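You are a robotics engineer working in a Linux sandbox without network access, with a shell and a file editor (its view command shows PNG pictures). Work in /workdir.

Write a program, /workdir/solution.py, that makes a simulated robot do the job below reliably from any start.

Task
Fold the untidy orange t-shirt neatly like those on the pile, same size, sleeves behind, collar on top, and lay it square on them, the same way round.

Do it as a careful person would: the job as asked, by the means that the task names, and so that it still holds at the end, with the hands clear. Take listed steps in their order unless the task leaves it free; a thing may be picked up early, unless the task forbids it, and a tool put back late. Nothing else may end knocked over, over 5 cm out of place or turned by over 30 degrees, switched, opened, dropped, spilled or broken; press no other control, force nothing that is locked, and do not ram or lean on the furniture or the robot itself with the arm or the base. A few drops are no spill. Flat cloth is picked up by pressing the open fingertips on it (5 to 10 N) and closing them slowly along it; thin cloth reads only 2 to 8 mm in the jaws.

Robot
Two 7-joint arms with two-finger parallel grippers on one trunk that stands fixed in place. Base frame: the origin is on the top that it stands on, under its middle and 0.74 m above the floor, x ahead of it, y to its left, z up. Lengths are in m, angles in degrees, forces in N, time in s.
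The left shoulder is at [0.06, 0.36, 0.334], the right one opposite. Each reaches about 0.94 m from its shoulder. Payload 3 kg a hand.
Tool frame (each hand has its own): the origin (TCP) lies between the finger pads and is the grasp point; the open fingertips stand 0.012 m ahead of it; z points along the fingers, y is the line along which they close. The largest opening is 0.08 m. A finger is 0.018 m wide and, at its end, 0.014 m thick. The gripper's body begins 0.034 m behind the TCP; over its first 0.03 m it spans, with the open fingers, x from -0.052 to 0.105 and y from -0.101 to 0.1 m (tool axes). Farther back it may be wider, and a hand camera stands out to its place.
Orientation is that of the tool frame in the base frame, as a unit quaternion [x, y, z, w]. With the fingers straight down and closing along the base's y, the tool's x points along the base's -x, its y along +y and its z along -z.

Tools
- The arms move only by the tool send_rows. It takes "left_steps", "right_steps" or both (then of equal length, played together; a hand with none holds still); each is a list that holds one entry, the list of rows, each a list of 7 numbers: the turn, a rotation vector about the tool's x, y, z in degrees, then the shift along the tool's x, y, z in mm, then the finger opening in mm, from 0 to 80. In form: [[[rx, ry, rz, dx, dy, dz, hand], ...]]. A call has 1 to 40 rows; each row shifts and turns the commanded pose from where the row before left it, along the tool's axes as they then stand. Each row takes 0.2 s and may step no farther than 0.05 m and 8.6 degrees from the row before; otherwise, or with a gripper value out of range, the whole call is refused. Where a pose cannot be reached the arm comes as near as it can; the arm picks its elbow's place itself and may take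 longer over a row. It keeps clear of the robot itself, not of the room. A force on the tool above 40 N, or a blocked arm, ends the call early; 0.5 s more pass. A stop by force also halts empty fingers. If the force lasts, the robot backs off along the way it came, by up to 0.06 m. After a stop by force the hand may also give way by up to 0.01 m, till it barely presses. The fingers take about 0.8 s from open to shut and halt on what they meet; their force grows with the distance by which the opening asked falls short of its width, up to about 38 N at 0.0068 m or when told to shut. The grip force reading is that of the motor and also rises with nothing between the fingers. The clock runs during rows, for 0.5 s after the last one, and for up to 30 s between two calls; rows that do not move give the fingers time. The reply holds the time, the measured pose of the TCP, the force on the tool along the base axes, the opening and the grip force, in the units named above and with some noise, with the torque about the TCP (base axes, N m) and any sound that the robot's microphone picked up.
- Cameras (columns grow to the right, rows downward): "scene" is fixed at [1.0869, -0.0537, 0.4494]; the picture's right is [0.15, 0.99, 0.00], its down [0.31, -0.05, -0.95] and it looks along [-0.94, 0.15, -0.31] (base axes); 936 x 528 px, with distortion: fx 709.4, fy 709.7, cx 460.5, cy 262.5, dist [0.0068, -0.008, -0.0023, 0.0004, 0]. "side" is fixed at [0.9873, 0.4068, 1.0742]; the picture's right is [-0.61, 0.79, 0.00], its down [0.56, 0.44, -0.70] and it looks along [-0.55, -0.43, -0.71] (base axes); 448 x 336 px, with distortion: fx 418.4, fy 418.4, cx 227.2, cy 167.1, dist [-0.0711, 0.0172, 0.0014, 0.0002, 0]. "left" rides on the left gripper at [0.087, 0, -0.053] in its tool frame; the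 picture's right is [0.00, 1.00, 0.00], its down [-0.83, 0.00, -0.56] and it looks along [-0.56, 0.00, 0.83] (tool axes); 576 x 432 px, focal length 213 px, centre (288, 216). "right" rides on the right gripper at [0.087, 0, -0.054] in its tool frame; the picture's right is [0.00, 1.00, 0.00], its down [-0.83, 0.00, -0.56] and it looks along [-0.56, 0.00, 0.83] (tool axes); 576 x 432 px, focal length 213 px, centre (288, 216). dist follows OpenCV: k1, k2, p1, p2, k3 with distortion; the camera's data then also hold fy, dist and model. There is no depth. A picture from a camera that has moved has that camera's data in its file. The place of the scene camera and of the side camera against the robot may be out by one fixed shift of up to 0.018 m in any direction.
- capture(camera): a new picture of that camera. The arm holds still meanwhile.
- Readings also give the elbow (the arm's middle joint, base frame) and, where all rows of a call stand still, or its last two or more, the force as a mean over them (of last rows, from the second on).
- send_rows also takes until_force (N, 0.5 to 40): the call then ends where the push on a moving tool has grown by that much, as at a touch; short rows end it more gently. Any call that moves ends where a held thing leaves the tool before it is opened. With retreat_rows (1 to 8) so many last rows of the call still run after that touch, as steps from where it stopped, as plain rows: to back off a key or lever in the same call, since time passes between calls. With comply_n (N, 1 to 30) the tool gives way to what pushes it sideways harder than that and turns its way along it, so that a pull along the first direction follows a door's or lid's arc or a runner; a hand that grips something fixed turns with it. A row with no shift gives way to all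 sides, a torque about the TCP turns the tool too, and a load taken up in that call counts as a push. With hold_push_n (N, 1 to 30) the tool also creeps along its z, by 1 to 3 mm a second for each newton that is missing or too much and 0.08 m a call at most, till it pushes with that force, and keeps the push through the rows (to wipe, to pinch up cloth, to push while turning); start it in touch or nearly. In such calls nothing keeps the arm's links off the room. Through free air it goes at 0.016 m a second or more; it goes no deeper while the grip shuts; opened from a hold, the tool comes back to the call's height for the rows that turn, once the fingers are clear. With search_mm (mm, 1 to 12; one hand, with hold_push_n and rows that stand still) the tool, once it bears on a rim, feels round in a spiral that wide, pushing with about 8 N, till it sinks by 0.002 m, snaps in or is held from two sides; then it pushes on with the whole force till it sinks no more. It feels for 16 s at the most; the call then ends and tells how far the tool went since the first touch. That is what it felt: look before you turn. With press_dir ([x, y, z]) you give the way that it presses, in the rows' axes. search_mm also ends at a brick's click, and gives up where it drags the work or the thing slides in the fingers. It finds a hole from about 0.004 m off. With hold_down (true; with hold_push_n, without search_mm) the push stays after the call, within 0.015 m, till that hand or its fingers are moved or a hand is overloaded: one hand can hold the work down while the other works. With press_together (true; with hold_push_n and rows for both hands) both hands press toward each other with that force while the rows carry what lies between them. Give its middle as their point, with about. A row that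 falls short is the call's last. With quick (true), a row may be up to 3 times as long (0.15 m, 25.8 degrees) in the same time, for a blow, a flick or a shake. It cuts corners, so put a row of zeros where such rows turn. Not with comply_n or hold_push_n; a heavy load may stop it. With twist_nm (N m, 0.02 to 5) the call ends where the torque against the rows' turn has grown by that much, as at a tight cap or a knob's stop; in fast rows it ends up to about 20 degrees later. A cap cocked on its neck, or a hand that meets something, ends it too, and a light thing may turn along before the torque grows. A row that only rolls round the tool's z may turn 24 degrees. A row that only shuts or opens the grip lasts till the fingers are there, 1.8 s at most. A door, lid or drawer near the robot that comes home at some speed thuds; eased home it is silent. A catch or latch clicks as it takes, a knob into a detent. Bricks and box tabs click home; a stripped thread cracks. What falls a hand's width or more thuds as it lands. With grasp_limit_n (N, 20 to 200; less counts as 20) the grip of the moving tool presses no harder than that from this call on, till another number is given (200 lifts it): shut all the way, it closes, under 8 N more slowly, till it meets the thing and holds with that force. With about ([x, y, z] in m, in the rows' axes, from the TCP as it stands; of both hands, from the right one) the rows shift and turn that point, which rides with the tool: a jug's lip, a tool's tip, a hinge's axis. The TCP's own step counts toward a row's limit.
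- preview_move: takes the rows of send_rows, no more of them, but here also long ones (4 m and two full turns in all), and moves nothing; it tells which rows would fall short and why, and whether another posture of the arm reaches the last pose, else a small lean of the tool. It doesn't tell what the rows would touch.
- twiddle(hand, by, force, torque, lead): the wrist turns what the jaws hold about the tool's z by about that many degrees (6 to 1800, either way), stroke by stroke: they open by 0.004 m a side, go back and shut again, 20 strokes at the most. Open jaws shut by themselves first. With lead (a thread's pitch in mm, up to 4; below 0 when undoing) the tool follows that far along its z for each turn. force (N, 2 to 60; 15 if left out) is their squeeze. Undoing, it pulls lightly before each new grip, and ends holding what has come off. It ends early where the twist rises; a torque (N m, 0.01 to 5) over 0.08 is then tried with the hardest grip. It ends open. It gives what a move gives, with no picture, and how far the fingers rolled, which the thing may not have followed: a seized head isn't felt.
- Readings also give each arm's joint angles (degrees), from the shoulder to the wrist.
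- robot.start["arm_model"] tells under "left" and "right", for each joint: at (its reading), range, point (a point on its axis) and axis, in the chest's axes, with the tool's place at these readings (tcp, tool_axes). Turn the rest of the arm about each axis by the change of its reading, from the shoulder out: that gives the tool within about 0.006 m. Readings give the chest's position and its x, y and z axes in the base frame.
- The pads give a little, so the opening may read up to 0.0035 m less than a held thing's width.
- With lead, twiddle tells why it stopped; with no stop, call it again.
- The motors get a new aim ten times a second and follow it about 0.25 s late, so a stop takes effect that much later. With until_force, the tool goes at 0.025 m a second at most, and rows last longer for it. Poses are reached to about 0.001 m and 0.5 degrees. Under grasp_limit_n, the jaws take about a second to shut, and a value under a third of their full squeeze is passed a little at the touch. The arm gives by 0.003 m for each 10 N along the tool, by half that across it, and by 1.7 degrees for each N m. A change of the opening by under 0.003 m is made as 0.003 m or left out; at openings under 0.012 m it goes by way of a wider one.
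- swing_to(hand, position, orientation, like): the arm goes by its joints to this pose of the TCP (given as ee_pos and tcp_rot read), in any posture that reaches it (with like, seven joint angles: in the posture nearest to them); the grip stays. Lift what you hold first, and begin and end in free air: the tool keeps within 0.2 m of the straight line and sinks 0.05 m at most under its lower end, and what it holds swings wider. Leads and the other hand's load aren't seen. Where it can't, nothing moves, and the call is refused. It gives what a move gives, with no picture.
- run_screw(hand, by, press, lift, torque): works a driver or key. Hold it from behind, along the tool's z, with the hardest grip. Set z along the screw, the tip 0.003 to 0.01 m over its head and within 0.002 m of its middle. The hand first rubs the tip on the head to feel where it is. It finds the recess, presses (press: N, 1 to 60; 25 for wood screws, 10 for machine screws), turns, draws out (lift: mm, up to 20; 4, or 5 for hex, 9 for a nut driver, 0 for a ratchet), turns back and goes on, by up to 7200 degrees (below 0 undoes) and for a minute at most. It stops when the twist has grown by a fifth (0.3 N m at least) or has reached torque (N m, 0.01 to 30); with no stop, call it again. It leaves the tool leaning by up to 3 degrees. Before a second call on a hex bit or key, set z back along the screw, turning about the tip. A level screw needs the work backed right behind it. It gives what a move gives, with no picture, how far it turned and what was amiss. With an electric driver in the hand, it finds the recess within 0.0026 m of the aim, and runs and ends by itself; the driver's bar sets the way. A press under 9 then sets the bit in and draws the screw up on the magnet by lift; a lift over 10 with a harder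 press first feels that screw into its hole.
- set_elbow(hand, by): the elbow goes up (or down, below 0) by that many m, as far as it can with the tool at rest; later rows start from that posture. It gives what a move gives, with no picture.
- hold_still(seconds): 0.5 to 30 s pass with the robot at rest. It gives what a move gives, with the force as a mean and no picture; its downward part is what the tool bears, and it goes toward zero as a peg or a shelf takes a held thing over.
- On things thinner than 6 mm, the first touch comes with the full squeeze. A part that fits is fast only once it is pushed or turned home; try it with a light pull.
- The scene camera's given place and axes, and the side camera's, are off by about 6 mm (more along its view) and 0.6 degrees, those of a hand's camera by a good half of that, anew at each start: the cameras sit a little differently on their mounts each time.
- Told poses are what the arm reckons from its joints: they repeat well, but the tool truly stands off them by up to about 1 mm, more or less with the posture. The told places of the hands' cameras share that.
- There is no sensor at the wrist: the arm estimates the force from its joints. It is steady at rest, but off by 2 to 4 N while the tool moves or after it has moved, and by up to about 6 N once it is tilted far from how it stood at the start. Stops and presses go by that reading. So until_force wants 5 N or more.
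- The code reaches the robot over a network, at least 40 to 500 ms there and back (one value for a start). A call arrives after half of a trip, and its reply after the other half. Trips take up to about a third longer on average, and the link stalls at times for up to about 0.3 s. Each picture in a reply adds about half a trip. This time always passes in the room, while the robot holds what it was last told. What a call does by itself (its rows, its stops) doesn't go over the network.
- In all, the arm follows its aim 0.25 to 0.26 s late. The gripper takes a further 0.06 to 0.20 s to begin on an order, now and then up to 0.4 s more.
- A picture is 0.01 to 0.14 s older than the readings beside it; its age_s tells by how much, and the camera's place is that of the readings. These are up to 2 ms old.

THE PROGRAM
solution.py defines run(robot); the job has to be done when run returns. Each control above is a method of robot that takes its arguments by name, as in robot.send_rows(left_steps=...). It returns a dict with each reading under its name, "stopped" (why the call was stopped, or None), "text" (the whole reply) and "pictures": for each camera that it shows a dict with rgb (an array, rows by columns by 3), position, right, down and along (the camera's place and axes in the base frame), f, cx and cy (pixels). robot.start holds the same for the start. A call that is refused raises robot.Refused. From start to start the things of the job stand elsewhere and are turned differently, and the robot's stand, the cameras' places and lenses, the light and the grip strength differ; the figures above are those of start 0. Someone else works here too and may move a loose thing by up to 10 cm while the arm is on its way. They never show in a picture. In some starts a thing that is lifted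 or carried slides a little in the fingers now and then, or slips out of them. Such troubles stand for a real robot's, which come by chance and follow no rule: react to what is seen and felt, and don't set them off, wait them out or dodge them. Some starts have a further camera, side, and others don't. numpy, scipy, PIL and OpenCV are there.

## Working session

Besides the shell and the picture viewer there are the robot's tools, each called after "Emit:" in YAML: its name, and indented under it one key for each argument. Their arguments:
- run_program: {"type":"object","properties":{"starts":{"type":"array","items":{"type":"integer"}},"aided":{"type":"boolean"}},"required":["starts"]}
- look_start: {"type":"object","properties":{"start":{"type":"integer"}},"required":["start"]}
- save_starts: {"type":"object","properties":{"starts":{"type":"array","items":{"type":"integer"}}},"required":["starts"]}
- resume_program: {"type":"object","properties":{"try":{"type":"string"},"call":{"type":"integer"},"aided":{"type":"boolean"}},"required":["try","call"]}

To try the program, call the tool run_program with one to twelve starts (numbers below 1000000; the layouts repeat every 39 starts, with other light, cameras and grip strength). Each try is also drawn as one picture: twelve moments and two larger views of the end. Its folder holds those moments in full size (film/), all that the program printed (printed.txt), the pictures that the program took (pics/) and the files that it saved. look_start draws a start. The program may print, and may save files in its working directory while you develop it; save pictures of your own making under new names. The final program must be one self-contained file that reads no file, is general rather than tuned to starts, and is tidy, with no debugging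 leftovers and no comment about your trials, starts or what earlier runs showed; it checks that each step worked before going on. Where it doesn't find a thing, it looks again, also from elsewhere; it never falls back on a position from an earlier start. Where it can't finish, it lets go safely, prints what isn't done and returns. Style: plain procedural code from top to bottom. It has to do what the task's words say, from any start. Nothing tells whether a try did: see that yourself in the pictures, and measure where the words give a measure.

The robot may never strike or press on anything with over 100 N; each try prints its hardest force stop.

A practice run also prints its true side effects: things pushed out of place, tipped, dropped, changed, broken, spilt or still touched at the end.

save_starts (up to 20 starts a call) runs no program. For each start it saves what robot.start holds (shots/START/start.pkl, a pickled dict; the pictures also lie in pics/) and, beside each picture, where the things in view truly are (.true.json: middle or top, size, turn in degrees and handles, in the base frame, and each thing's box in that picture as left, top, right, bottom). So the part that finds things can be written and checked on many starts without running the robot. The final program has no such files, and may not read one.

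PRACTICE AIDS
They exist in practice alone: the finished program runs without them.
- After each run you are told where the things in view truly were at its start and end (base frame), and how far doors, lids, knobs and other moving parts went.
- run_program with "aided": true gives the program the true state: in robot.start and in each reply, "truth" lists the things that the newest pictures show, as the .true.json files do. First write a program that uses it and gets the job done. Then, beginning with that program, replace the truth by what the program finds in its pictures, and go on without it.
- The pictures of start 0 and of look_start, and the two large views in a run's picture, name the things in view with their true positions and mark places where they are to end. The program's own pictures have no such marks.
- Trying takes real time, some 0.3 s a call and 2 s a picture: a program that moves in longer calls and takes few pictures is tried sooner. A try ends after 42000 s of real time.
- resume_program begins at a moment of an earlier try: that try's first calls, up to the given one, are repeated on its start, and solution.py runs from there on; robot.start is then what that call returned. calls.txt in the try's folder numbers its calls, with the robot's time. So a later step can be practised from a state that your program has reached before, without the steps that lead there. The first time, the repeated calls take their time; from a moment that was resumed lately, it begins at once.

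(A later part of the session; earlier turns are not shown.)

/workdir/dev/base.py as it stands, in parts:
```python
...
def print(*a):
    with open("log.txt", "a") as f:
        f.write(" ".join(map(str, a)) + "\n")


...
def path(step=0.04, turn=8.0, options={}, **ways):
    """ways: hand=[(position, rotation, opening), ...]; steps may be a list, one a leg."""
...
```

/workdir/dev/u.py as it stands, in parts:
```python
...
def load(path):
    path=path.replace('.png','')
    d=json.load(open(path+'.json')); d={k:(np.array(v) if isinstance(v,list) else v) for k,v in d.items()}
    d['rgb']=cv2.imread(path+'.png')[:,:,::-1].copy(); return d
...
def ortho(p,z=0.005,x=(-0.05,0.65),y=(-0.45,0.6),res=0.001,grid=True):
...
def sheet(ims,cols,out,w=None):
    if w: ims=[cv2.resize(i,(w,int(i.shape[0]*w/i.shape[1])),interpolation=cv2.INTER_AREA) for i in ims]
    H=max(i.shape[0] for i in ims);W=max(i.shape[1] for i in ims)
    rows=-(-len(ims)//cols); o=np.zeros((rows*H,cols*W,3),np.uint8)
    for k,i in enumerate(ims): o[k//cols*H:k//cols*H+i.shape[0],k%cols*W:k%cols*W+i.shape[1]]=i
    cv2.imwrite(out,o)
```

```bash
cd /workdir; cat dev/base.py; echo ------; cat dev/p2.py
```

```text
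import numpy as np
import cv2
from scipy.spatial.transform import Rotation as Rot

HANDS = ("left", "right")
S = {}


def down(yaw=0.0, pitch=0.0, roll=0.0):
    """Fingers down, turned by yaw about the vertical, then leant about the tool's y and x."""
    return (Rot.from_euler("z", yaw, degrees=True) * Rot.from_quat([0, 1, 0, 0])
            * Rot.from_euler("YX", [pitch, roll], degrees=True))


def note(reply):
    S["last"] = reply
    return reply


def pose(hand):
    r = S["last"]
    return np.array(r[hand + "_ee_pos"], float), Rot.from_quat(r[hand + "_tcp_rot"])


def begin(robot):
    S["robot"] = robot
    note(robot.start)
    S["aim"] = {h: pose(h) for h in HANDS}
    S["jaw"] = {h: (0.0 if robot.start[h + "_grip_force"] > 5 else round(1000 * robot.start[h + "_width"])) for h in HANDS}


def play(tracks, **options):
    """tracks: hand -> list of (position, rotation, opening), one a row."""
    n = len(next(iter(tracks.values())))
    for a in range(0, n, 40):
        steps = {}
        for h, track in tracks.items():
            p, r = S["aim"][h]
            rows = []
            for q, s, w in track[a:a + 40]:
                rows.append([*map(float, (r.inv() * s).as_rotvec(degrees=True)),
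                             *map(float, 1000 * r.inv().apply(q - p)), float(w)])
                p, r = np.array(q, float), s
            steps[h + "_steps"] = [rows]
            S["aim"][h] = p, r
            S["jaw"][h] = w
        reply = note(S["robot"].send_rows(**steps, **options))
        for h in tracks:
            if reply["stopped"] or "hold_push_n" in options or h + " hand out of reach" in reply["text"]:
                S["aim"][h] = pose(h)
        if reply["stopped"]:
            print("stopped:", reply["stopped"])
            break
    return reply


def move(step=0.04, turn=8.0, rest=0, options={}, **goals):
    """goals: hand=(position, rotation, opening), None keeps."""
    full = {}
    n = 1
    for h, (q, s, w) in goals.items():
        p, r = S["aim"][h]
        q = p if q is None else np.array(q, float)
        s = r if s is None else s
        v = (r.inv() * s).as_rotvec()
        full[h] = p, q, r, v, S["jaw"][h] if w is None else w
        n = max(n, int(np.ceil(np.linalg.norm(q - p) / step)), int(np.ceil(np.degrees(np.linalg.norm(v)) / turn)))
    ts = list(np.arange(1, n + 1) / n) + [1.0] * rest
    return play({h: [(p + t * (q - p), r * Rot.from_rotvec(t * v), w) for t in ts]
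                 for h, (p, q, r, v, w) in full.items()}, **options)


import time
T0 = time.time()


def show(tag="", hands=HANDS):
    r = S["last"]
    print(tag, "t=%.1f real=%.0f" % (r["clock"], time.time() - T0), r["stopped"] or "")
    for h in hands:
        print("   ", h, r[h + "_ee_pos"], "err", np.round(1000 * (pose(h)[0] - S["aim"][h][0]), 1), round(np.degrees((pose(h)[1].inv() * S["aim"][h][1]).magnitude()), 1), "F", r[h + "_ft_force"], "w", r[h + "_width"], r[h + "_grip_force"], [round(a) for a in r[h + "_joint angles"]])
    extra = [l for l in r["text"].split("\n") if not l.startswith(("clock", "left_", "right_", "chest", "left joints", "right joints"))]
    if extra:
        print("    text:", extra)


def snap(cam):
    r = S["robot"].capture(camera=cam)
    for t in r.get("truth", []):
        if t["name"] == "orange t-shirt":
            t = {k: v for k, v in t.items() if k not in ("name", "box", "boxes", "corners")}
            if t != S.get("told"):
                print("    truth", t)
            S["told"] = t
    return r["pictures"][cam]


IDS = {(1.087, -0.054, 0.449): 0, (1.07, 0.198, 0.515): 1, (0.454, -0.746, 0.447): 2, (1.061, 0.203, 0.492): 3, (1.099, 0.13, 0.483): 4, (0.654, 0.608, 0.406): 5, (1.128, 0.169, 0.398): 6, (0.334, -0.695, 0.411): 7, (0.995, 0.177, 0.41): 8, (0.375, -0.685, 0.467): 9, (1.108, 0.113, 0.344): 10, (0.765, -0.584, 0.347): 11, (0.685, -0.498, 0.451): 12, (0.404, 0.777, 0.455): 13, (0.683, -0.506, 0.436): 14, (1.164, 0.057, 0.323): 15, (1.055, 0.408, 0.391): 16, (0.832, -0.551, 0.449): 17, (1.005, -0.449, 0.383): 18, (1.146, -0.076, 0.365): 19, (1.068, 0.459, 0.301): 20, (0.727, -0.429, 0.399): 21, (0.996, -0.461, 0.423): 22, (0.394, -0.738, 0.517): 23, (0.974, 0.38, 0.291): 24, (1.065, -0.272, 0.496): 25, (0.98, -0.327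, 0.295): 26, (1.1, 0.16, 0.457): 27, (0.412, 0.815, 0.37): 28, (1.062, 0.256, 0.314): 29, (0.967, 0.367, 0.464): 30, (0.776, -0.586, 0.299): 31, (1.181, -0.037, 0.323): 32, (0.839, -0.503, 0.525): 33, (0.32, 0.783, 0.357): 34, (0.333, -0.725, 0.37): 35, (1.155, 0.112, 0.332): 36, (0.526, -0.688, 0.357): 37, (1.073, 0.416, 0.304): 38, (1.05, 0.252, 0.424): 39}


def print(*a):
    with open("log.txt", "a") as f:
        f.write(" ".join(map(str, a)) + "\n")


def start_id(robot):
    p = robot.start["pictures"].get("scene") or robot.capture(camera="scene")["pictures"]["scene"]
    return IDS.get(tuple(np.round(p["position"], 3).tolist()))


def truth(reply, name="orange t-shirt"):
    return max((t for t in reply["truth"] if t["name"] == name), key=lambda t: t["centre"][2])


def unit(v):
    return np.array(v, float) / np.linalg.norm(v)


def leant(yaw, dx=0.0, dy=0.0):
    """Fingers down at this yaw, with the wrist leaning by dx degrees toward +x and dy toward +y."""
    return Rot.from_rotvec([-dy, dx, 0], degrees=True) * down(yaw)


def path(step=0.04, turn=8.0, options={}, **ways):
    """ways: hand=[(position, rotation, opening), ...]; steps may be a list, one a leg."""
    tracks = {h: [] for h in ways}
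    at = {h: (*S["aim"][h], S["jaw"][h]) for h in ways}
    for k in range(len(next(iter(ways.values())))):
        st = step[k] if isinstance(step, (list, tuple)) else step
        legs, n = {}, 1
        for h in ways:
            p, r, w0 = at[h]
            q, s, w = ways[h][k]
            at[h] = q, s, w = p if q is None else np.array(q, float), r if s is None else s, w0 if w is None else w
            v = (r.inv() * s).as_rotvec()
            legs[h] = p, q, r, v, w
            n = max(n, int(np.ceil(np.linalg.norm(q - p) / st - 1e-6)), int(np.ceil(np.degrees(np.linalg.norm(v)) / turn)))
        for h, (p, q, r, v, w) in legs.items():
            tracks[h] += [(p + t * (q - p), r * Rot.from_rotvec(t * v), w) for t in np.arange(1, n + 1) / n]
    return play(tracks, **options)


def tip_drop(r, w):
    """How far the lowest corner of the fingertips stands under the TCP."""
    y = w / 2000 + 0.014
    return -r.apply([[a, b, 0.012] for a in (-0.009, 0.009) for b in (-y, y)])[:, 2].min()


def outline(pic, z, near=None):
    res = 0.001
    X, Y = np.meshgrid(np.arange(0.0, 0.66, res), np.arange(-0.45, 0.65, res), indexing="ij")
    d = np.stack([X, Y, X * 0 + z], -1) - pic["position"]
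    depth = np.maximum(d @ pic["along"], 1e-3)
    u = (pic["cx"] - 0.5 + pic["f"] * (d @ pic["right"]) / depth).astype(np.float32)
    v = (pic["cy"] - 0.5 + pic["f"] * (d @ pic["down"]) / depth).astype(np.float32)
    im = cv2.GaussianBlur(cv2.remap(pic["rgb"], u, v, cv2.INTER_LINEAR), (0, 0), 1.2).astype(float) + 2
    m = ((im[..., 1] < 0.66 * im[..., 0]) & (im[..., 2] < 0.55 * im[..., 0])).astype(np.uint8)
    cs = [c[:, 0, ::-1] * res + [0.0, -0.45] for c in cv2.findContours(m, cv2.RETR_EXTERNAL, cv2.CHAIN_APPROX_NONE)[0] if cv2.contourArea(c) > 10000]
    return min(cs, key=lambda c: np.linalg.norm(c.mean(0) - near))


def oblong(c):
    """Axis, the lateral middle and width from the long sides, and the ends."""
    best = None
    for a in np.radians(np.arange(-25, 25, 0.25)):
        e, b = np.array([np.cos(a), np.sin(a)]), np.array([-np.sin(a), np.cos(a)])
        s, t = c @ e, c @ b
        mid = (s > s.min() + 0.03) & (s < s.max() - 0.05)
        lo, hi = t[mid & (t < t.mean() - 0.03)], t[mid & (t > t.mean() + 0.03)]
        cost = np.abs(lo - np.median(lo)).mean() + np.abs(hi - np.median(hi)).mean()
        if best is None or cost < best[0]:
            tm = (np.median(lo) + np.median(hi)) / 2
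            s0 = np.median(s[(s < s.min() + 0.03) & (np.abs(t - tm) < 0.07)])
            best = cost, e, b, s0 * e + tm * b, np.median(hi) - np.median(lo), s.max() - s0
    return best[1:]


def pinch(shut=(0,), **grips):
    """grips: hand=(xy, rotation, opening, height of the lowest tip)."""
    top = {h: [([*p, 0.10], r, w), ([*p, z + tip_drop(r, w) + 0.022], r, w), ([*p, z + tip_drop(r, w) + 0.005], r, w), ([*p, z + tip_drop(r, w)], r, w)] for h, (p, r, w, z) in grips.items()}
    path(step=[0.045, 0.03, 0.009, 0.0025], **top)
    show("down", grips)
    for h in grips: snap(h)
    play({h: [(*S["aim"][h], w) for w in shut] for h in grips})
    show("shut", grips)
    for h in grips: snap(h)
------

def look(at=(0.47, 0.0), z=0.33, h="left"):
    o = "right" if h == "left" else "left"
    sg = 1 if h == "left" else -1
    up = lambda k: ([max(S["aim"][k][0][0], 0.2), S["aim"][k][0][1], 0.13], None, None)
    path(step=0.048, turn=8.5, **{h: [up(h), ([0.42, sg * 0.2, 0.28], down(0, 34), 80), ([*at, z], down(0, 34), 80)],
         o: [up(o), ([0.42, -sg * 0.28, 0.28], down(0, 20), 80), ([0.42, -sg * 0.38, 0.28], down(0, 20), 80)]})
    show("look", [h])
    return snap(h)


def run(robot):
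    begin(robot)
    k = start_id(robot)
    # lift, wipe (opening, tip height), sleeve grip, edge inset, halving (inset, opening, tip z, lean), last pinch (inset, opening, tip z, roll)
    V = {0: (0, (0, .005), "mid", .012, (.012, 30, .002, 0), (.018, 50, .008, 0)),
         1: (1, (0, .003), "mid", .018, (.018, 40, .002, 0), (.020, 50, .003, -10)),
         4: (2, (40, .005), "top", .012, (.020, 30, .002, 0), (.025, 60, .008, 0)),
         10: (3, (40, .003), "top", .018, (.012, 30, .001, -5), (.015, 40, .003, -10)),
         11: (4, (0, .007), "mid", .008, (.008, 30, .002, 0), (.015, 40, .008, 0)),
         12: (5, (40, .004), "top", .008, (.014, 40, .001, -5), (.030, 40, .008, 0)),
         14: (1, (40, .005), "mid", .012, (.012, 30, .002, 0), (.025, 60, .003, -8)),
         15: (2, (0, .004), "mid", .015, (.016, 36, .002, 0), (.018, 50, .008, 0)),
         17: (3, (0, .005), "top", .012, (.012, 30, .002, 0), (.020, 50, .003, -10)),
         22: (4, (40, .003), "mid", .012, (.018, 40, .002, 0), (.012, 50, .008, 0)),
         28: (5, (40, .007), "top", .015, (.012, 30, .001, -5), (.025, 50, .008, 0)),
         34: (6, (40, .004), "mid", .012, (.014, 40, .002, 0), (.018, 50, .006, 0))}[k]
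    print(k, V)
    lift, wipe, sleeve, inset, halve, last = V
    c = np.array(truth(robot.start)["own_corners"])[:, :2]
    u = unit(c[1] - c[0]); n = np.array([u[1], -u[0]])
    a = np.degrees(np.arctan2(n[1], n[0]))
    g1 = c[0] + 0.015 * u + 0.027 * n
    g2 = c[1] - 0.014 * u + 0.005 * n
    tilt = np.degrees(np.arcsin(np.clip((0.29 - np.linalg.norm(g2 - [0.06, 0.36])) / 0.207 / 0.7, 0, 0.6)))
    pinch(right=(g1, down(a + 90), 22, 0.0025), left=(g2, down(a - 90, tilt), 40, 0.0018))
    d = np.linalg.norm(g2 - g1) / 2
    way = {0: [(0.40, 0.28, .04), (0.44, 0.52, .04), (0.60, 0.52, .04), (0.61, 0.10, .045), (0.53, 0.05, .03)],
           1: [(0.45, 0.30, .04), (0.70, 0.40, .04), (0.70, 0.40, .04), (0.62, 0.10, .045), (0.53, 0.05, .03)],
           2: [(0.45, 0.25, .04), (0.76, 0.28, .04), (0.76, 0.28, .04), (0.62, 0.10, .045), (0.53, 0.05, .03)],
           3: [(0.40, 0.28, .04), (0.44, 0.50, .04), (0.57, 0.50, .04), (0.56, 0.34, .03), (0.36, 0.16, .03)],
           4: [(0.36, 0.28, .02), (0.38, 0.50, .015), (0.57, 0.50, .02), (0.57, 0.12, .045), (0.50, 0.07, .03)],
           5: [(0.33, 0.28, .04), (0.33, 0.50, .04), (0.50, 0.36, .04), (0.74, 0.30, .04), (0.62, 0.10, .045), (0.53, 0.05, .03)],
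           6: [(0.40, 0.28, .04), (0.50, 0.52, .03), (0.52, 0.45, .03), (0.40, 0.36, .04), (0.30, 0.20, .04)]}[lift]
    way = [(x, z, 0, 0, st) for x, z, st in way] + [(0.27, 0.04, 0, 0, .035), (0.16, 0.03, 12, 10, .03), (0.145, 0.024, 12, 10, .01)]
    legs = lambda way, sg: [([x, sg * d, z], leant(-90 * sg, fx, -sg * fy), 0) for x, z, fx, fy, st in way]
    path(step=[0.02] + [w[4] for w in way[:3]], right=[([*(g1 + 0.02 * n), 0.06], None, 0)] + legs(way[:3], -1), left=[([*(g2 + 0.02 * n), 0.06], None, 0)] + legs(way[:3], 1))
    show("hang"); snap("scene")
    path(step=[w[4] for w in way[3:]], right=legs(way[3:], -1), left=legs(way[3:], 1))
    play({h: [(*S["aim"][h], 26)] for h in HANDS})
    show("laid")
    path(step=0.02, **{h: [(S["aim"][h][0] + [0.01, 0, 0.04], None, None)] for h in HANDS})
    look(); snap("scene")

    def frame():
        t = truth(robot.capture(camera="side") if False else S["robot"].capture(camera="left"))
        c = np.array(t["own_corners"])[:, :2]
        e = unit(np.array(t["neck"][:2]) - (c[0] + c[1]) / 2)
        return t, np.array(t["neck"][:2]) - 0.42 * e, e, np.array([-e[1], e[0]]), np.degrees(np.arctan2(e[1], e[0]))

    t, o, e, b, a = frame()
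    if t["lies_open"] < 0.85:
        return
    at = lambda s, t: o + s * e + t * b
    w, z = wipe
    path(step=[0.045, 0.03, 0.01, 0.02, 0.03], **{h: [([*at(0.315, sg * 0.11), 0.10], down(a - sg * 90), w), ([*at(0.315, sg * 0.11), 0.03], None, w), ([*at(0.315, sg * 0.11), 0.012 + z], None, w),
                                            ([*at(0.275, sg * 0.26), 0.012 + z], None, w), ([*at(0.275, sg * 0.26), 0.08], None, w)] for h, sg in (("left", 1), ("right", -1))})
    show("wiped")
    look()
    t, o, e, b, a = frame()
    f = 0.093
    for sg, near, far in ((1, "left", "right"), (-1, "right", "left")):
        cuff = np.array(t["own_corners"][2 if sg > 0 else 3][:2]) - o
        cuff = np.array([cuff @ e, sg * (cuff @ b)])
        if cuff[1] < 0.2:
            cuff = np.array([0.325, 0.235]) if t["own_corners"][2 if sg > 0 else 3][2] < 0.015 and cuff[1] > 0.19 else cuff
        if sleeve == "mid":
            g = cuff + 0.045 * np.array([-0.86, -0.51]) - (inset - 0.006) * np.array([-0.51, 0.86]); yaw = 30
        else:
            g = cuff + [-0.004, -inset]; yaw = 0
        print("side", sg, "cuff", cuff, "grip", g)
        hem = np.array([0.055, 0.16 - inset])
        pinch(**{near: (at(g[0], sg * g[1]), down(a + sg * yaw), 30, 0.0008), far: (at(hem[0], sg * hem[1]), down(a), 30, 0.0008)})
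        tracks = {}
        for h, p, y in ((near, g, yaw), (far, hem, 0)):
            r = p[1] - f
            end = f - (r - 0.015) + 0.0
            tr = []
            for q in np.linspace(0, np.pi, 15)[1:]:
                m = (1 - np.cos(q)) / 2
                tr.append(([*at(p[0], sg * (p[1] + m * (end - 0.004 - p[1]))), 0.014 + 0.011 * m + 0.75 * (r - 0.005) * np.sin(q)], down(a + sg * y * (1 - 2 * m)), 0))
            tracks[h] = [(np.array(p), r, w) for p, r, w in tr]
        play(tracks)
        show("over"); snap(near); snap(far)
        play({h: [(*S["aim"][h], 26)] for h in HANDS})
        path(step=0.015, **{h: [(S["aim"][h][0] + [*(-sg * 0.012 * b), 0.04], None, None)] for h in HANDS})
        pic = look()
        t, o2, e2, b2, a2 = frame()
        o = o + (np.array(t["neck"][:2]) - at(0.42, 0))
    snap("scene")
    e, b, o, wide, long = oblong(outline(pic, 0.006, [0.33, 0]))
    a = np.degrees(np.arctan2(e[1], e[0]))
    print("strip", o, a, wide, long)
    if not 0.15 < wide < 0.23:
        return
    ins, w, z, lean = halve
    side = wide / 2 - 0.018
    pinch(**{h: (at(ins, sg * side), leant(a - sg * 90, lean), w, z) for h, sg in (("left", 1), ("right", -1))})
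    tracks = {}
    for h, sg in (("left", 1), ("right", -1)):
        tracks[h] = []
        for q in np.linspace(0, np.pi, 24)[1:]:
            m = (1 - np.cos(q)) / 2
            tracks[h].append((np.array([*at(ins + m * (long - 0.055 - ins), sg * side), 0.017 + 0.02 * m + 0.14 * np.sin(q)]), leant(a - sg * 90, lean + m * (12 - lean)), 0))
    play({h: v[:11] for h, v in tracks.items()})
    show("up"); snap("scene"); snap("left")
    play({h: v[11:] for h, v in tracks.items()})
    show("over"); snap("left"); snap("right")
    play({h: [(*S["aim"][h], 26)] for h in HANDS})
    path(step=0.015, **{h: [(S["aim"][h][0] + [*(0.025 * e), 0.04], None, None)] for h in HANDS})
    pic = look((0.52, 0.0), 0.25); snap("scene")
    e, b, o, wide, long = oblong(outline(pic, 0.015, [0.43, 0]))
    a = np.degrees(np.arctan2(e[1], e[0]))
    print("packet", o, a, wide, long)
    ins, w, z, lean = last
    pinch(left=(at(ins, 0), leant(a - 90, lean), w, z))
    path(step=[0.02, 0.03], left=[([*at(0.03, 0), 0.08], leant(a - 90, 0), 0), ([0.42, 0.05, 0.33], leant(-90, 0), 0)])
    show("carry", ["left"]); snap("scene"); snap("right")
    py = 0.382 if k in (22, 28) else 0.432
    path(step=[0.035, 0.03], left=[([0.38, py, 0.33], leant(-90, 30), 0), ([0.235, py, 0.30], leant(-90, 45), 0)], right=[([0.5, 0.0, 0.2], down(90, -20), 80), ([0.45, 0.1, 0.12], down(90, -35), 80)])
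    show("above"); snap("scene"); snap("right")
    path(step=[0.015, 0.02], left=[([0.235, py, 0.25], leant(-90, 45), 0), ([0.33, py, 0.16], leant(-90, 45), 0)])
    show("half", ["left"]); snap("right")
    path(step=0.02, left=[([0.425, py, 0.095], leant(-90, 50), 0)])
    show("end", ["left"]); snap("right")
    play({"left": [(*S["aim"]["left"], 30)]})
    path(step=0.015, left=[([0.475, py, 0.11], None, None), ([0.48, py, 0.2], None, None)])
    snap("right")
    path(left=[([0.43, py, 0.27], down(0, 34), 80)])
    show("done", ["left"]); snap("left"); snap("scene")
```

```bash
cd /workdir; ls keep/007_start0/pics keep/007_start22/pics; cat dev/sh.py dev/top.py dev/u.py; cat runs/007_start22/log.txt | cut -c1-260 | head -60; python3 -c "
import pickle
s=pickle.load(open('shots/0/start.pkl','rb'))
import pprint; pprint.pprint(s['arm_model'])"
```

```text
keep/007_start0/pics:
000_left.json
000_left.png
000_right.json
000_right.png
000_scene.json
000_scene.png
000_side.json
000_side.png
002_right.json
002_right.png
003_left.json
003_left.png
006_right.json
006_right.png
007_left.json
007_left.png
010_scene.json
010_scene.png
017_left.json
017_left.png
018_scene.json
018_scene.png
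019_left.json
019_left.png
023_left.json
023_left.png
024_left.json
024_left.png
026_left.json
026_left.png
027_right.json
027_right.png
030_left.json
030_left.png
031_right.json
031_right.png

keep/007_start22/pics:
000_left.json
000_left.png
000_right.json
000_right.png
000_scene.json
000_scene.png
000_side.json
000_side.png
002_right.json
002_right.png
004_left.json
004_left.png
007_right.json
007_right.png
008_left.json
008_left.png
012_scene.json
012_scene.png
019_left.json
019_left.png
020_scene.json
020_scene.png
021_left.json
021_left.png
025_left.json
025_left.png
026_left.json
026_left.png
029_left.json
029_left.png
030_right.json
030_right.png
032_left.json
032_left.png
033_right.json
033_right.png
import sys;sys.path.insert(0,'/workdir/dev')
from u import *
import re
run=sys.argv[1] if len(sys.argv)>1 and sys.argv[1]!='-' else sorted(os.listdir('/workdir/runs'))[-1]
run=glob.glob('/workdir/runs/'+run+'*')[0]
pat=sys.argv[2] if len(sys.argv)>2 else '.'
cols=int(sys.argv[3]) if len(sys.argv)>3 else 3
w=int(sys.argv[4]) if len(sys.argv)>4 else 480
ims=[]
for f in sorted(glob.glob(run+'/pics/*.png')):
    b=os.path.basename(f)
    if b.startswith('000') or not re.search(pat,b): continue
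    im=cv2.imread(f)
    if 'scene' in b and im.shape[1]>im.shape[0]*1.5:
        c=(im.shape[1]-im.shape[0]*4//3)//2; im=im[:,c:c+im.shape[0]*4//3].copy()
    im=cv2.resize(im,(w,w*3//4),interpolation=cv2.INTER_AREA)
    cv2.putText(im,b[:-4],(5,15),0,0.5,(0,255,0),1); ims.append(im)
sheet(ims,cols,'/workdir/v/a.png'); print(run,len(ims))
import sys;sys.path.insert(0,'/workdir/dev')
from u import *
# top.py run cam index cols res [x0 x1 y0 y1 z]
run,cam,idx,cols,res=sys.argv[1],sys.argv[2],int(sys.argv[3]),int(sys.argv[4]),float(sys.argv[5])
b=list(map(float,sys.argv[6:])) or [0.03,0.6,-0.3,0.3,0.005]
ims=[]
for d in sorted(glob.glob(f'/workdir/runs/{run}_*'),key=lambda s:int(s.split('start')[-1].split('_')[0])):
    fs=sorted(glob.glob(d+f'/pics/*_{cam}.png'))
    try: f=fs[idx]
    except IndexError: continue
    im=ortho(load(f),b[4],b[0:2],b[2:4],res); cv2.putText(im,d.split('start')[-1],(30,40),0,0.8,(0,255,0),2); ims.append(im)
sheet(ims,cols,'/workdir/v/a.png')
import json,cv2,numpy as np,glob,os,sys
def load(path):
    path=path.replace('.png','')
    d=json.load(open(path+'.json')); d={k:(np.array(v) if isinstance(v,list) else v) for k,v in d.items()}
    d['rgb']=cv2.imread(path+'.png')[:,:,::-1].copy(); return d
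def project(p,P):
    d=P-p['position']; z=d@p['along']; z=np.where(z>1e-3,z,np.nan); x=d@p['right']/z; y=d@p['down']/z
    if 'dist' in p:
        k1,k2,p1,p2,k3=p['dist']; r=x*x+y*y; g=1+k1*r+k2*r*r
        x,y=x*g+2*p1*x*y+p2*(r+2*x*x),y*g+p1*(r+2*y*y)+2*p2*x*y
    return np.nan_to_num(np.stack([p['cx']+p['f']*x,p['cy']+p.get('fy',p['f'])*y],-1),nan=-99)
def ortho(p,z=0.005,x=(-0.05,0.65),y=(-0.45,0.6),res=0.001,grid=True):
    X,Y=np.meshgrid(np.arange(*x,res),np.arange(*y,res),indexing='ij')
    uv=project(p,np.stack([X,Y,X*0+z],-1)).astype(np.float32)-0.5
    im=cv2.remap(p['rgb'],uv[...,0],uv[...,1],cv2.INTER_CUBIC)[:,:,::-1].copy()
    if grid:
        for a in np.arange(np.ceil(x[0]*10),x[1]*10)/10:
            cv2.putText(im,'%.1f'%a,(0,int((a-x[0])/res)+4),0,0.4,(0,255,255),1)
            for b in np.arange(np.ceil(y[0]*10),y[1]*10)/10:
                cv2.drawMarker(im,(int(round((b-y[0])/res)),int(round((a-x[0])/res))),(255,255,0),cv2.MARKER_CROSS,6,1)
                cv2.putText(im,'%.1f'%b,(int((b-y[0])/res)-10,12),0,0.4,(0,255,255),1)
    return im
def sheet(ims,cols,out,w=None):
    if w: ims=[cv2.resize(i,(w,int(i.shape[0]*w/i.shape[1])),interpolation=cv2.INTER_AREA) for i in ims]
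    H=max(i.shape[0] for i in ims);W=max(i.shape[1] for i in ims)
    rows=-(-len(ims)//cols); o=np.zeros((rows*H,cols*W,3),np.uint8)
    for k,i in enumerate(ims): o[k//cols*H:k//cols*H+i.shape[0],k%cols*W:k%cols*W+i.shape[1]]=i
    cv2.imwrite(out,o)
22 (4, (40, 0.003), 'mid', 0.012, (0.018, 40, 0.002, 0), (0.012, 50, 0.008, 0))
down t=4.9 real=39 
    right [0.2851, -0.1097, 0.0166] err [0.4 0.5 2.1] 0.3 F [-1.1, -0.6, 8.7] w 0.0216 0.1 [43, 18, -2, 162, -26, -1, -43]
    left [0.158, 0.155, 0.0152] err [ 0.3  0.2 -1.3] 0.3 F [0.7, -1.0, 1.2] w 0.04 0.0 [42, 14, 18, 166, -18, 27, 10]
    truth {'centre': [0.275, -0.073, 0.005], 'top_z': 0.021, 'own_corners': [[0.266, -0.134, 0.003], [0.152, 0.166, 0.016], [0.259, -0.096, 0.015], [0.357, -0.069, 0.021]], 'lies_open': 0.61, 'neck': [0.261, -0.26, 0.002]}
shut t=11.5 real=305 
    right [0.2847, -0.1098, 0.0166] err [-0.   0.4  2.1] 0.3 F [-1.2, 0.4, 7.2] w 0.0038 4.5 [43, 18, -2, 162, -26, -1, -44]
    left [0.1581, 0.155, 0.0154] err [ 0.4  0.2 -1.1] 0.3 F [0.6, -1.2, 1.3] w 0.003 35.7 [42, 14, 18, 166, -18, 27, 10]
    truth {'centre': [0.275, -0.072, 0.006], 'top_z': 0.029, 'own_corners': [[0.278, -0.128, 0.003], [0.155, 0.16, 0.022], [0.263, -0.093, 0.016], [0.353, -0.07, 0.021]], 'lies_open': 0.57, 'neck': [0.26, -0.256, 0.002]}
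hang t=22.6 real=619 
    left [0.5687, 0.147, 0.5005] err [-1.3  0.1  0.5] 0.2 F [0.3, -0.2, -1.1] w 0.003 36.6 [30, -2, -7, 95, 0, 86, -67]
    right [0.5686, -0.1474, 0.5011] err [-1.4 -0.5  1.1] 0.2 F [-1.3, 1.9, 2.4] w 0.0018 36.0 [15, -2, 8, 96, 0, 86, -67]
    truth {'centre': [0.583, -0.002, 0.29], 'top_z': 0.518, 'own_corners': [[0.56, -0.161, 0.487], [0.568, 0.154, 0.504], [0.528, 0.123, 0.157], [0.618, -0.173, 0.151]], 'lies_open': 0.16, 'neck': [0.613, 0.004, 0.091]}
laid t=30.2 real=783 
    left [0.1449, 0.1474, 0.0243] err [-0.1  0.5  0.3] 0.2 F [0.8, 0.9, 1.2] w 0.026 0.1 [53, 9, 16, 173, 23, 13, -44]
    right [0.1449, -0.1471, 0.0244] err [-0.1 -0.2  0.4] 0.2 F [0.5, 2.7, -0.3] w 0.0258 0.2 [39, 10, 26, 174, 12, 12, -36]
look t=36.8 real=846 
    left [0.1541, 0.1467, 0.0582] err [0. 0. 0.] 0.0 F [1.1, 0.0, -0.2] w 0.026 0.1 [164, 15, -86, 172, 51, 32, -64]
    text: ['left hand out of reach, approached as far as the arm can: row 1 (row 1: joint 1, 4 at its end (1 is at the shoulder); short by 0.043 m and 0.0 degrees)', 'right hand out of reach, approached as far as the arm can: row 1 (row 1: joint 1, 4 at its en
    truth {'centre': [0.338, 0.001, 0.003], 'top_z': 0.025, 'own_corners': [[0.119, -0.161, 0.003], [0.12, 0.154, 0.005], [0.445, 0.236, 0.009], [0.476, -0.174, 0.014]], 'lies_open': 0.96, 'neck': [0.538, 0.004, 0.001]}
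stopped: stopped in row 6 (left hand): the arm was blocked (arm near the other arm); the commanded pose is now the measured one
wiped t=40.7 real=857 stopped in row 6 (left hand): the arm was blocked (arm near the other arm); the commanded pose is now the measured one
    left [0.3268, 0.1254, 0.0833] err [0. 0. 0.] 0.0 F [0.4, 0.4, -1.2] w 0.04 0.0 [122, 18, -72, 158, 40, 29, -76]
    right [0.3289, -0.1231, 0.0833] err [0. 0. 0.] 0.0 F [0.0, 3.4, 1.2] w 0.0398 0.1 [121, 18, -71, 157, 39, 29, -77]
    text: ['left hand out of reach, approached as far as the arm can: row 6 (row 6: the arm would meet the other arm; short by 0.032 m and 2.0 degrees)', 'right hand out of reach, approached as far as the arm can: row 6 (row 6: the arm would meet the other arm
look t=45.0 real=866 
    left [0.4697, -0.0003, 0.3301] err [-0.3 -0.3  0.1] 0.4 F [1.2, 0.2, -1.4] w 0.08 0.1 [89, 39, -73, 91, 45, 112, 12]
    text: ['stops so far: 1']
side 1 cuff [0.33117197 0.23362915] grip [0.29553197 0.20551915]
down t=51.0 real=880 
    left [0.4089, 0.2079, 0.0999] err [-1.   0.6 87.1] 0.2 F [0.7, -0.5, -1.4] w 0.0305 0.1 [77, 4, -51, 159, 10, 18, 47]
    right [0.1878, 0.1077, 0.113] err [0. 0. 0.] 0.0 F [-0.4, 2.0, -0.8] w 0.0298 0.1 [148, 40, -70, 136, 58, 47, 34]
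    text: ["right hand out of reach, approached as far as the arm can: row 14 (row 14: the arm would meet the robot's body; short by 0.043 m and 1.0 degrees)", 'stops so far: 1']
shut t=53.4 real=886 
    left [0.4091, 0.2076, 0.1] err [-0.8  0.3 87.2] 0.2 F [0.7, -0.4, -1.3] w 0.0 24.7 [77, 4, -51, 159, 10, 19, 47]
    right [0.1879, 0.1077, 0.113] err [0.1 0.  0. ] 0.1 F [-0.4, 2.0, -0.9] w 0.0 28.2 [148, 40, -70, 136, 58, 47, 34]
    text: ['stops so far: 1']
{'left': {'at': [4.73, -3.78, 2.51, 122.44, 0.14, 61.4, 7.2],
          'axis': [[0.0, 0.0, -1.0],
                   [0.0825, 0.9966, 0.0],
                   [0.0658, -0.0054, -0.9978],
                   [0.126, 0.992, 0.0029],
                   [-0.8707, 0.1092, 0.4796],
                   [0.1249, 0.9922, 0.0008],
                   [0.0009, -0.0009, 1.0]],
          'point': [[0.06, 0.36, 0.0],
                    [0.06, 0.36, 0.0],
                    [0.0392, 0.3617, 0.3153],
                    [0.1209, 0.3513, 0.3208],
                    [0.4944, 0.3042, 0.209],
                    [0.4944, 0.3042, 0.209],
                    [0.5817, 0.2933, 0.1019]],
          'range': [[-164.0, 164.0],
                    [-99.0, 99.0],
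                    [-164.0, 164.0],
                    [6.0, 174.0],
                    [-164.0, 164.0],
                    [-33.0, 179.0],
                    [-209.0, 119.0]],
          'slides': [False, False, False, False, False, False, False],
          'tcp': [0.5816, 0.2934, 0.0019],
          'tool_axes': [[-1.0, -0.0005, 0.0009],
                        [-0.0005, 1.0, 0.0009],
                        [-0.0009, 0.0009, -1.0]]},
 'right': {'at': [9.78, -2.06, 6.02, 124.0, 0.32, 58.15, 15.77],
           'axis': [[0.0, 0.0, 1.0],
                    [-0.1699, 0.9855, 0.0],
                    [-0.0354, -0.0061, 0.9994],
                    [-0.2722, 0.9622, -0.0038],
                    [0.817, 0.229, -0.5293],
                    [-0.2694, 0.963, 0.001],
                    [-0.0021, 0.0004, -1.0]],
           'point': [[0.06, -0.36, 0.0],
                     [0.06, -0.36, 0.0],
                     [0.0488, -0.3619, 0.3158],
                     [0.1281, -0.3395, 0.3188],
                     [0.4838, -0.2394, 0.1855],
                     [0.4838, -0.2394, 0.1855],
                     [0.5683, -0.2156, 0.0784]],
           'range': [[-164.0, 164.0],
                     [-99.0, 99.0],
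                     [-164.0, 164.0],
                     [6.0, 174.0],
                     [-164.0, 164.0],
                     [-33.0, 179.0],
                     [-209.0, 119.0]],
           'slides': [False, False, False, False, False, False, False],
           'tcp': [0.5681, -0.2156, -0.0216],
           'tool_axes': [[-1.0, 0.0025, 0.0021],
                         [0.0025, 1.0, 0.0004],
                         [-0.0021, 0.0004, -1.0]]}}
```

```bash
cd /workdir; ls runs/007_start0; for k in 0 1 4 10 11 12 14 15 17 22 28 34; do [ -d runs/007_start$k/pics ] || cp -r keep/007_start$k/pics runs/007_start$k/; done; python3 - <<'E'
import sys;sys.path.insert(0,'/workdir/dev')
from u import *
ims=[]
for k in [0,1,4,11,12,17,22,28,34]:
    fs=sorted(glob.glob(f'/workdir/keep/007_start{k}/pics/*_left.png'))
    good=[]
    for f in fs:
        p=load(f)
        if p['position'][2]>0.3 and p['along'][2]<-0.95 and abs(p['position'][1])<0.1 and '000' not in os.path.basename(f): good.append(f)
    print(k,[os.path.basename(g) for g in good])
    for f in good[:1]+good[-1:] if len(good)>1 else good:
        im=ortho(load(f),0.005,(0.05,0.6),(-0.3,0.3),0.0016); cv2.putText(im,f'{k} '+os.path.basename(f)[:3],(30,40),0,0.8,(0,255,0),2); ims.append(im)
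sheet(ims,4,'/workdir/v/a.png')
E
```

```text
calls.txt
film
film.png
log.txt
pics
printed.txt
solution.py
0 ['023_left.png', '024_left.png']
1 ['023_left.png', '024_left.png']
4 []
11 ['024_left.png', '025_left.png']
12 []
17 []
22 ['025_left.png', '026_left.png']
28 ['024_left.png', '025_left.png']
34 []
```

View /workdir/v/a.png

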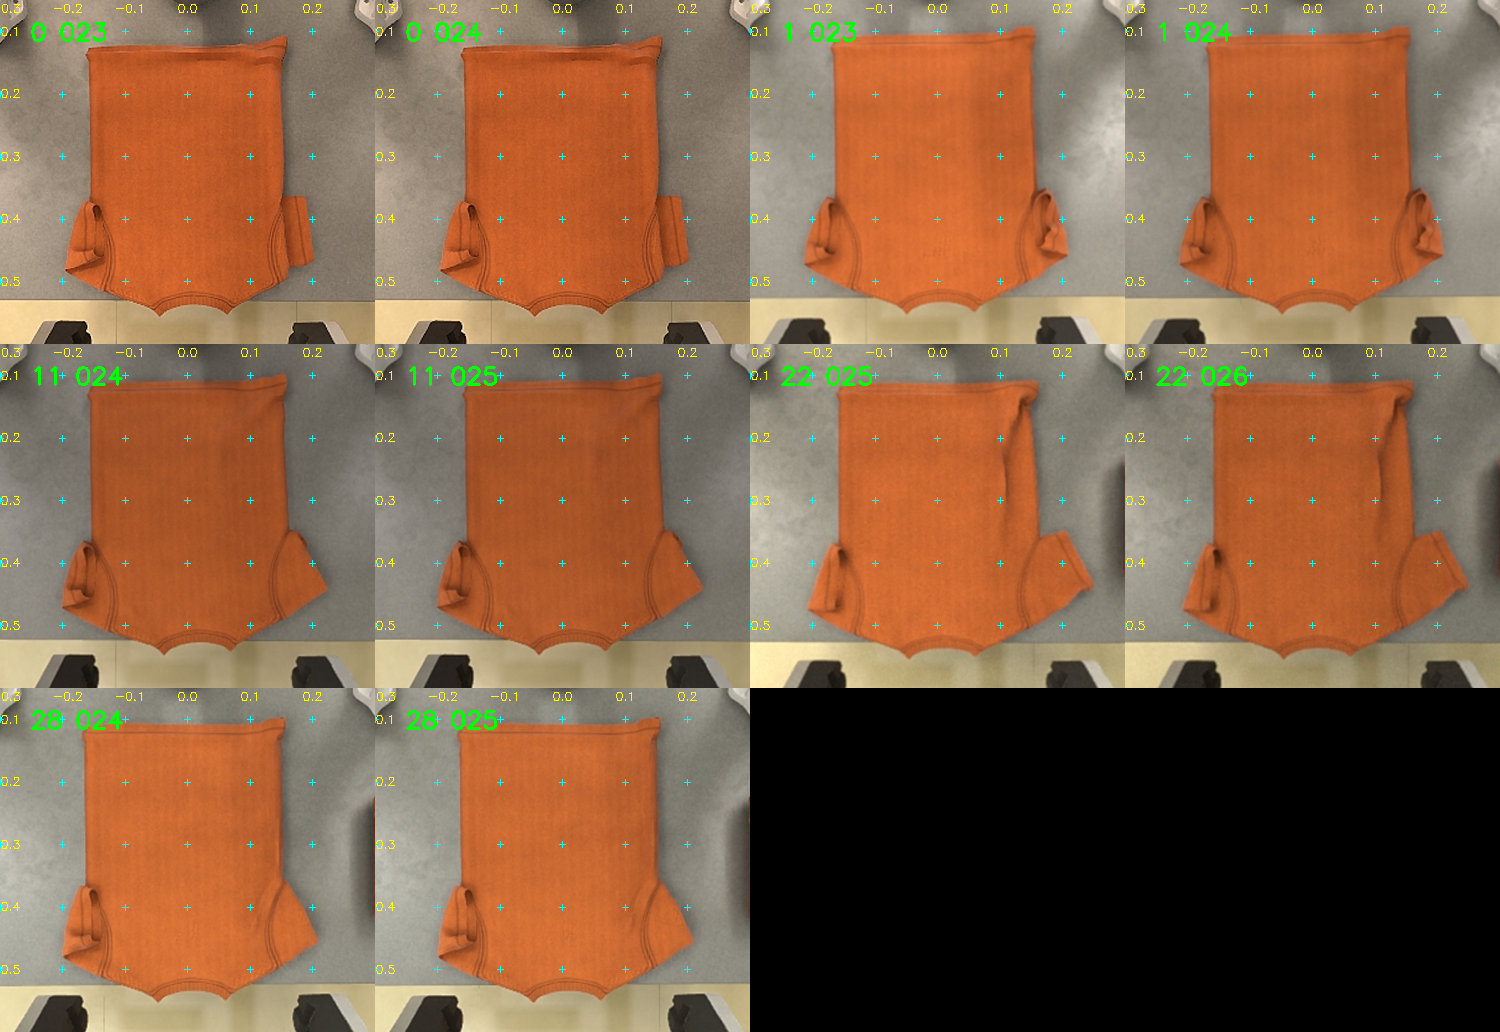

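View /workdir/runs/007_start22/film.png

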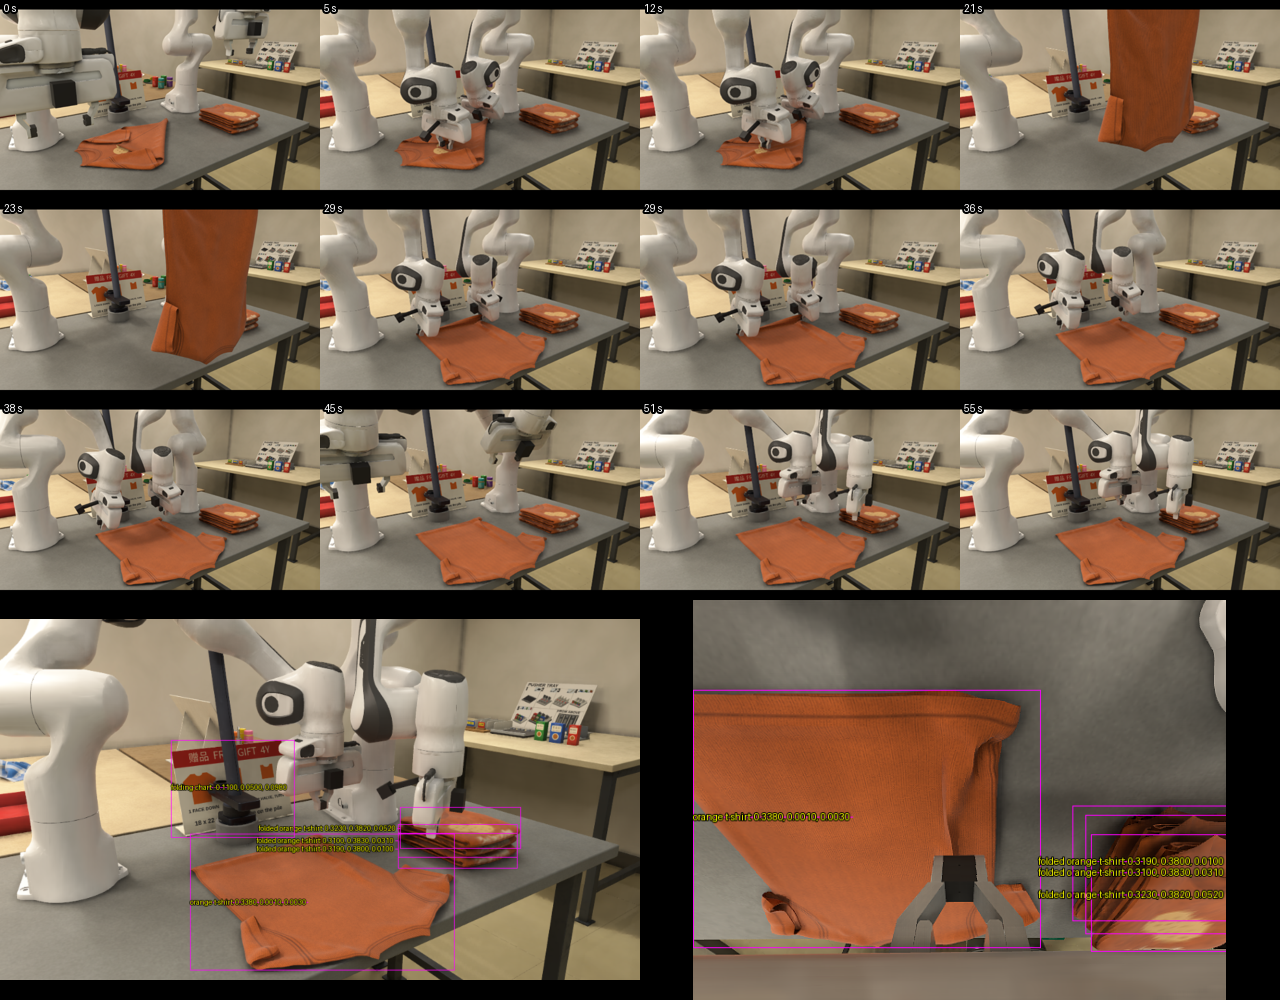

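```bash
cd /workdir; python3 - <<'E'
import sys;sys.path.insert(0,'/workdir/dev')
from u import *
import pickle
for k in range(39):
    fs=glob.glob(f'shots/{k}/pics/*.true.json')
    for f in fs:
        t=json.load(open(f))
        t=t if isinstance(t,list) else t.get('things',t)
        s=[a for a in t if a['name']=='orange t-shirt']
        if s:
            s=s[0]; c=np.array(s['own_corners'])[:,:2]; u=c[1]-c[0]
            print(k,s['neck'][:2],round(np.degrees(np.arctan2(u[1],u[0]))),s['centre'][:2],end=' | ');break
print()
p=load('shots/0/pics/000_right.png'); q=load('shots/0/pics/000_side.png')
sheet([ortho(p,0.008,(0.05,0.55),(-0.3,0.32),0.0008),ortho(q,0.008,(0.05,0.55),(-0.3,0.32),0.0008)],2,'v/a.png')
E
ls runs/00[3-5]_start0/pics | head -40; cat dev/p1.py | head -60
```

```text
0 [0.242, -0.182] 96 [0.304, -0.005] | 1 [0.266, -0.193] 101 [0.314, -0.012] | 2 [0.122, -0.169] 81 [0.229, -0.015] | 3 [0.199, -0.183] 99 [0.251, -0.003] | 4 [0.274, -0.222] 101 [0.321, -0.04] | 5 [0.183, -0.211] 100 [0.233, -0.03] | 6 [0.189, -0.218] 99 [0.241, -0.038] | 7 [0.149, -0.163] 84 [0.247, -0.004] | 8 [0.144, -0.183] 91 [0.221, -0.012] | 9 [0.245, -0.218] 115 [0.247, -0.031] | 10 [0.268, -0.201] 96 [0.331, -0.025] | 11 [0.23, -0.193] 90 [0.312, -0.024] | 12 [0.232, -0.209] 97 [0.293, -0.032] | 13 [0.095, -0.158] 73 [0.221, -0.02] | 14 [0.225, -0.189] 88 [0.312, -0.024] | 15 [0.252, -0.228] 107 [0.281, -0.043] | 16 [0.144, -0.111] 85 [0.239, 0.05] | 17 [0.215, -0.217] 104 [0.252, -0.033] | 18 [0.283, -0.303] 109 [0.305, -0.117] | 19 [0.152, -0.144] 78 [0.266, 0.005] | 20 [0.14, -0.168] 87 [0.23, -0.005] | 21 [0.231, -0.163] 118 [0.225, 0.024] | 22 [0.261, -0.26] 111 [0.275, -0.073] | 23 [0.151, -0.181] 74 [0.275, -0.041] | 24 [0.262, -0.192] 109 [0.284, -0.006] | 25 [0.163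, -0.236] 96 [0.226, -0.06] | 26 [0.182, -0.152] 81 [0.288, 0.002] | 27 [0.238, -0.18] 107 [0.266, 0.005] | 28 [0.158, -0.246] 86 [0.249, -0.083] | 29 [0.183, -0.2] 100 [0.234, -0.02] | 30 [0.264, -0.154] 96 [0.326, 0.023] | 31 [0.16, -0.163] 85 [0.255, -0.002] | 32 [0.228, -0.191] 105 [0.264, -0.007] | 33 [0.243, -0.143] 96 [0.307, 0.033] | 34 [0.212, -0.224] 94 [0.28, -0.05] | 35 [0.189, -0.187] 106 [0.22, -0.003] | 36 [0.267, -0.219] 110 [0.286, -0.033] | 37 [0.262, -0.162] 100 [0.311, 0.019] | 38 [0.118, -0.152] 84 [0.215, 0.008] | 

def run(robot):
    begin(robot)
    k = start_id(robot)
    # yaw mode, H1 offset (u, n), opening, H2 offset (u, n), opening, press mode, close rows
    V = {0: ("n", (.015, .032), 30, (-.018, .005), 40, "hold", (22, 14, 0)),
         1: ("n", (.015, .018), 30, (-.012, .005), 40, "fix", (22, 14, 0)),
         4: ("u", (.032, .015), 30, (-.012, .005), 40, "fix", (22, 14, 0)),
         10: ("u", (.018, .015), 30, (-.018, .005), 50, "hold", (22, 14, 0)),
         11: ("n", (.015, .026), 22, (-.018, .005), 40, "fix", (0,)),
         12: ("n", (.015, .010), 36, (-.025, .005), 50, "fix", (15, 0)),
         14: ("n", (.015, .026), 22, (-.012, .005), 40, "hold", (0,)),
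         15: ("n", (.015, .018), 30, (-.018, .005), 40, "fix", (15, 0)),
         18: ("u", (.026, .015), 22, (-.012, .005), 40, "fix", (0,)),
         22: ("n", (.020, .018), 30, (-.018, .005), 40, "hold", (15, 0)),
         28: ("n", (.015, .018), 30, (-.018, .005), 40, "fix", (15, 0)),
         34: ("u", (.012, .015), 36, (-.012, .005), 40, "fix", (15, 0))}[k]
    print(k, V)
    mode, o1, w1, o2, w2, press, shut = V
    c = np.array(truth(robot.start)["own_corners"])[:, :2]
    u = unit(c[1] - c[0]); n = np.array([u[1], -u[0]])
    a = np.degrees(np.arctan2(n[1], n[0]))
    g1 = c[0] + o1[0] * u + o1[1] * n
    g2 = c[1] + o2[0] * u + o2[1] * n
    yr, yl = (90, -90) if mode == "n" else (0, 0)
    rad = np.linalg.norm(g2 - [0.06, 0.36])
    tilt = np.degrees(np.arcsin(np.clip((0.29 - rad) / 0.207 / 0.7, 0, 0.6)))
    print("rad", rad, "tilt", tilt)
    Rr, Rl = down(a + yr), down(a + yl, tilt)
    zl = 0.0135 + (0.012 * np.cos(np.radians(tilt)) + 0.009 * np.sin(np.radians(tilt)) - 0.012)
    path(right=[([*g1, 0.12], Rr, w1), ([*g1, 0.045], Rr, w1)], left=[([*g2, 0.12], Rl, w2), ([*g2, 0.045], Rl, w2)])
    show("above")
    if press == "fix":
        path(step=[0.012, 0.004], right=[([*g1, 0.021], Rr, w1), ([*g1, 0.014], Rr, w1)], left=[([*g2, 0.019], Rl, w2), ([*g2, zl - 0.003], Rl, w2)])
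        show("down")
        snap("left"); snap("right")
        play({h: [(*S["aim"][h], w) for w in shut] for h in HANDS})
    else:
        path(step=[0.012], right=[([*g1, 0.019], Rr, w1)], left=[([*g2, zl + 0.002], Rl, w2)])
        show("down")
        snap("left"); snap("right")
        play({h: [(*S["aim"][h], w) for w in (S["jaw"][h],) * 4 + shut] for h in HANDS}, hold_push_n=7)
    show("shut")
    snap("left"); snap("right")
    d = np.linalg.norm(g2 - g1) / 2
    path(step=[0.02, 0.04], right=[([*(g1 + 0.02 * n), 0.06], None, 0), ([0.40, -d, 0.28], down(yr), 0)],
         left=[([*(g2 + 0.02 * n), 0.06], None, 0), ([0.40, d, 0.28], down(yl), 0)])
    show("half")
    snap("scene")
    both = lambda pts, **kw: path(right=[([x, -d, z], leant(yr, fx, fy), w) for x, z, fx, fy, w in pts], left=[([x, d, z], leant(yl, fx, -fy), w) for x, z, fx, fy, w in pts], **kw)
    both([(0.44, 0.52, 0, 0, 0), (0.60, 0.52, 0, 0, 0)])
    show("hang")
    snap("scene"); snap("side"); snap("left"); snap("right")
    both([(0.61, 0.10, 0, 0, 0), (0.53, 0.05, 0, 0, 0), (0.35, 0.04, 0, 0, 0)], step=[0.045, 0.03, 0.03])
    show("mid")
    snap("scene")
    fx, fy = (15, 10) if mode == "n" else (35, 0)
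    both([(0.14, 0.03, fx, fy, 0), (0.12, 0.022, fx, fy, 0), (0.12, 0.022, fx, fy, 30)], step=[0.03, 0.01, 0.01])
    show("laid")
    snap("left"); snap("right")ls: cannot access 'runs/00[3-5]_start0/pics': No such file or directory
```

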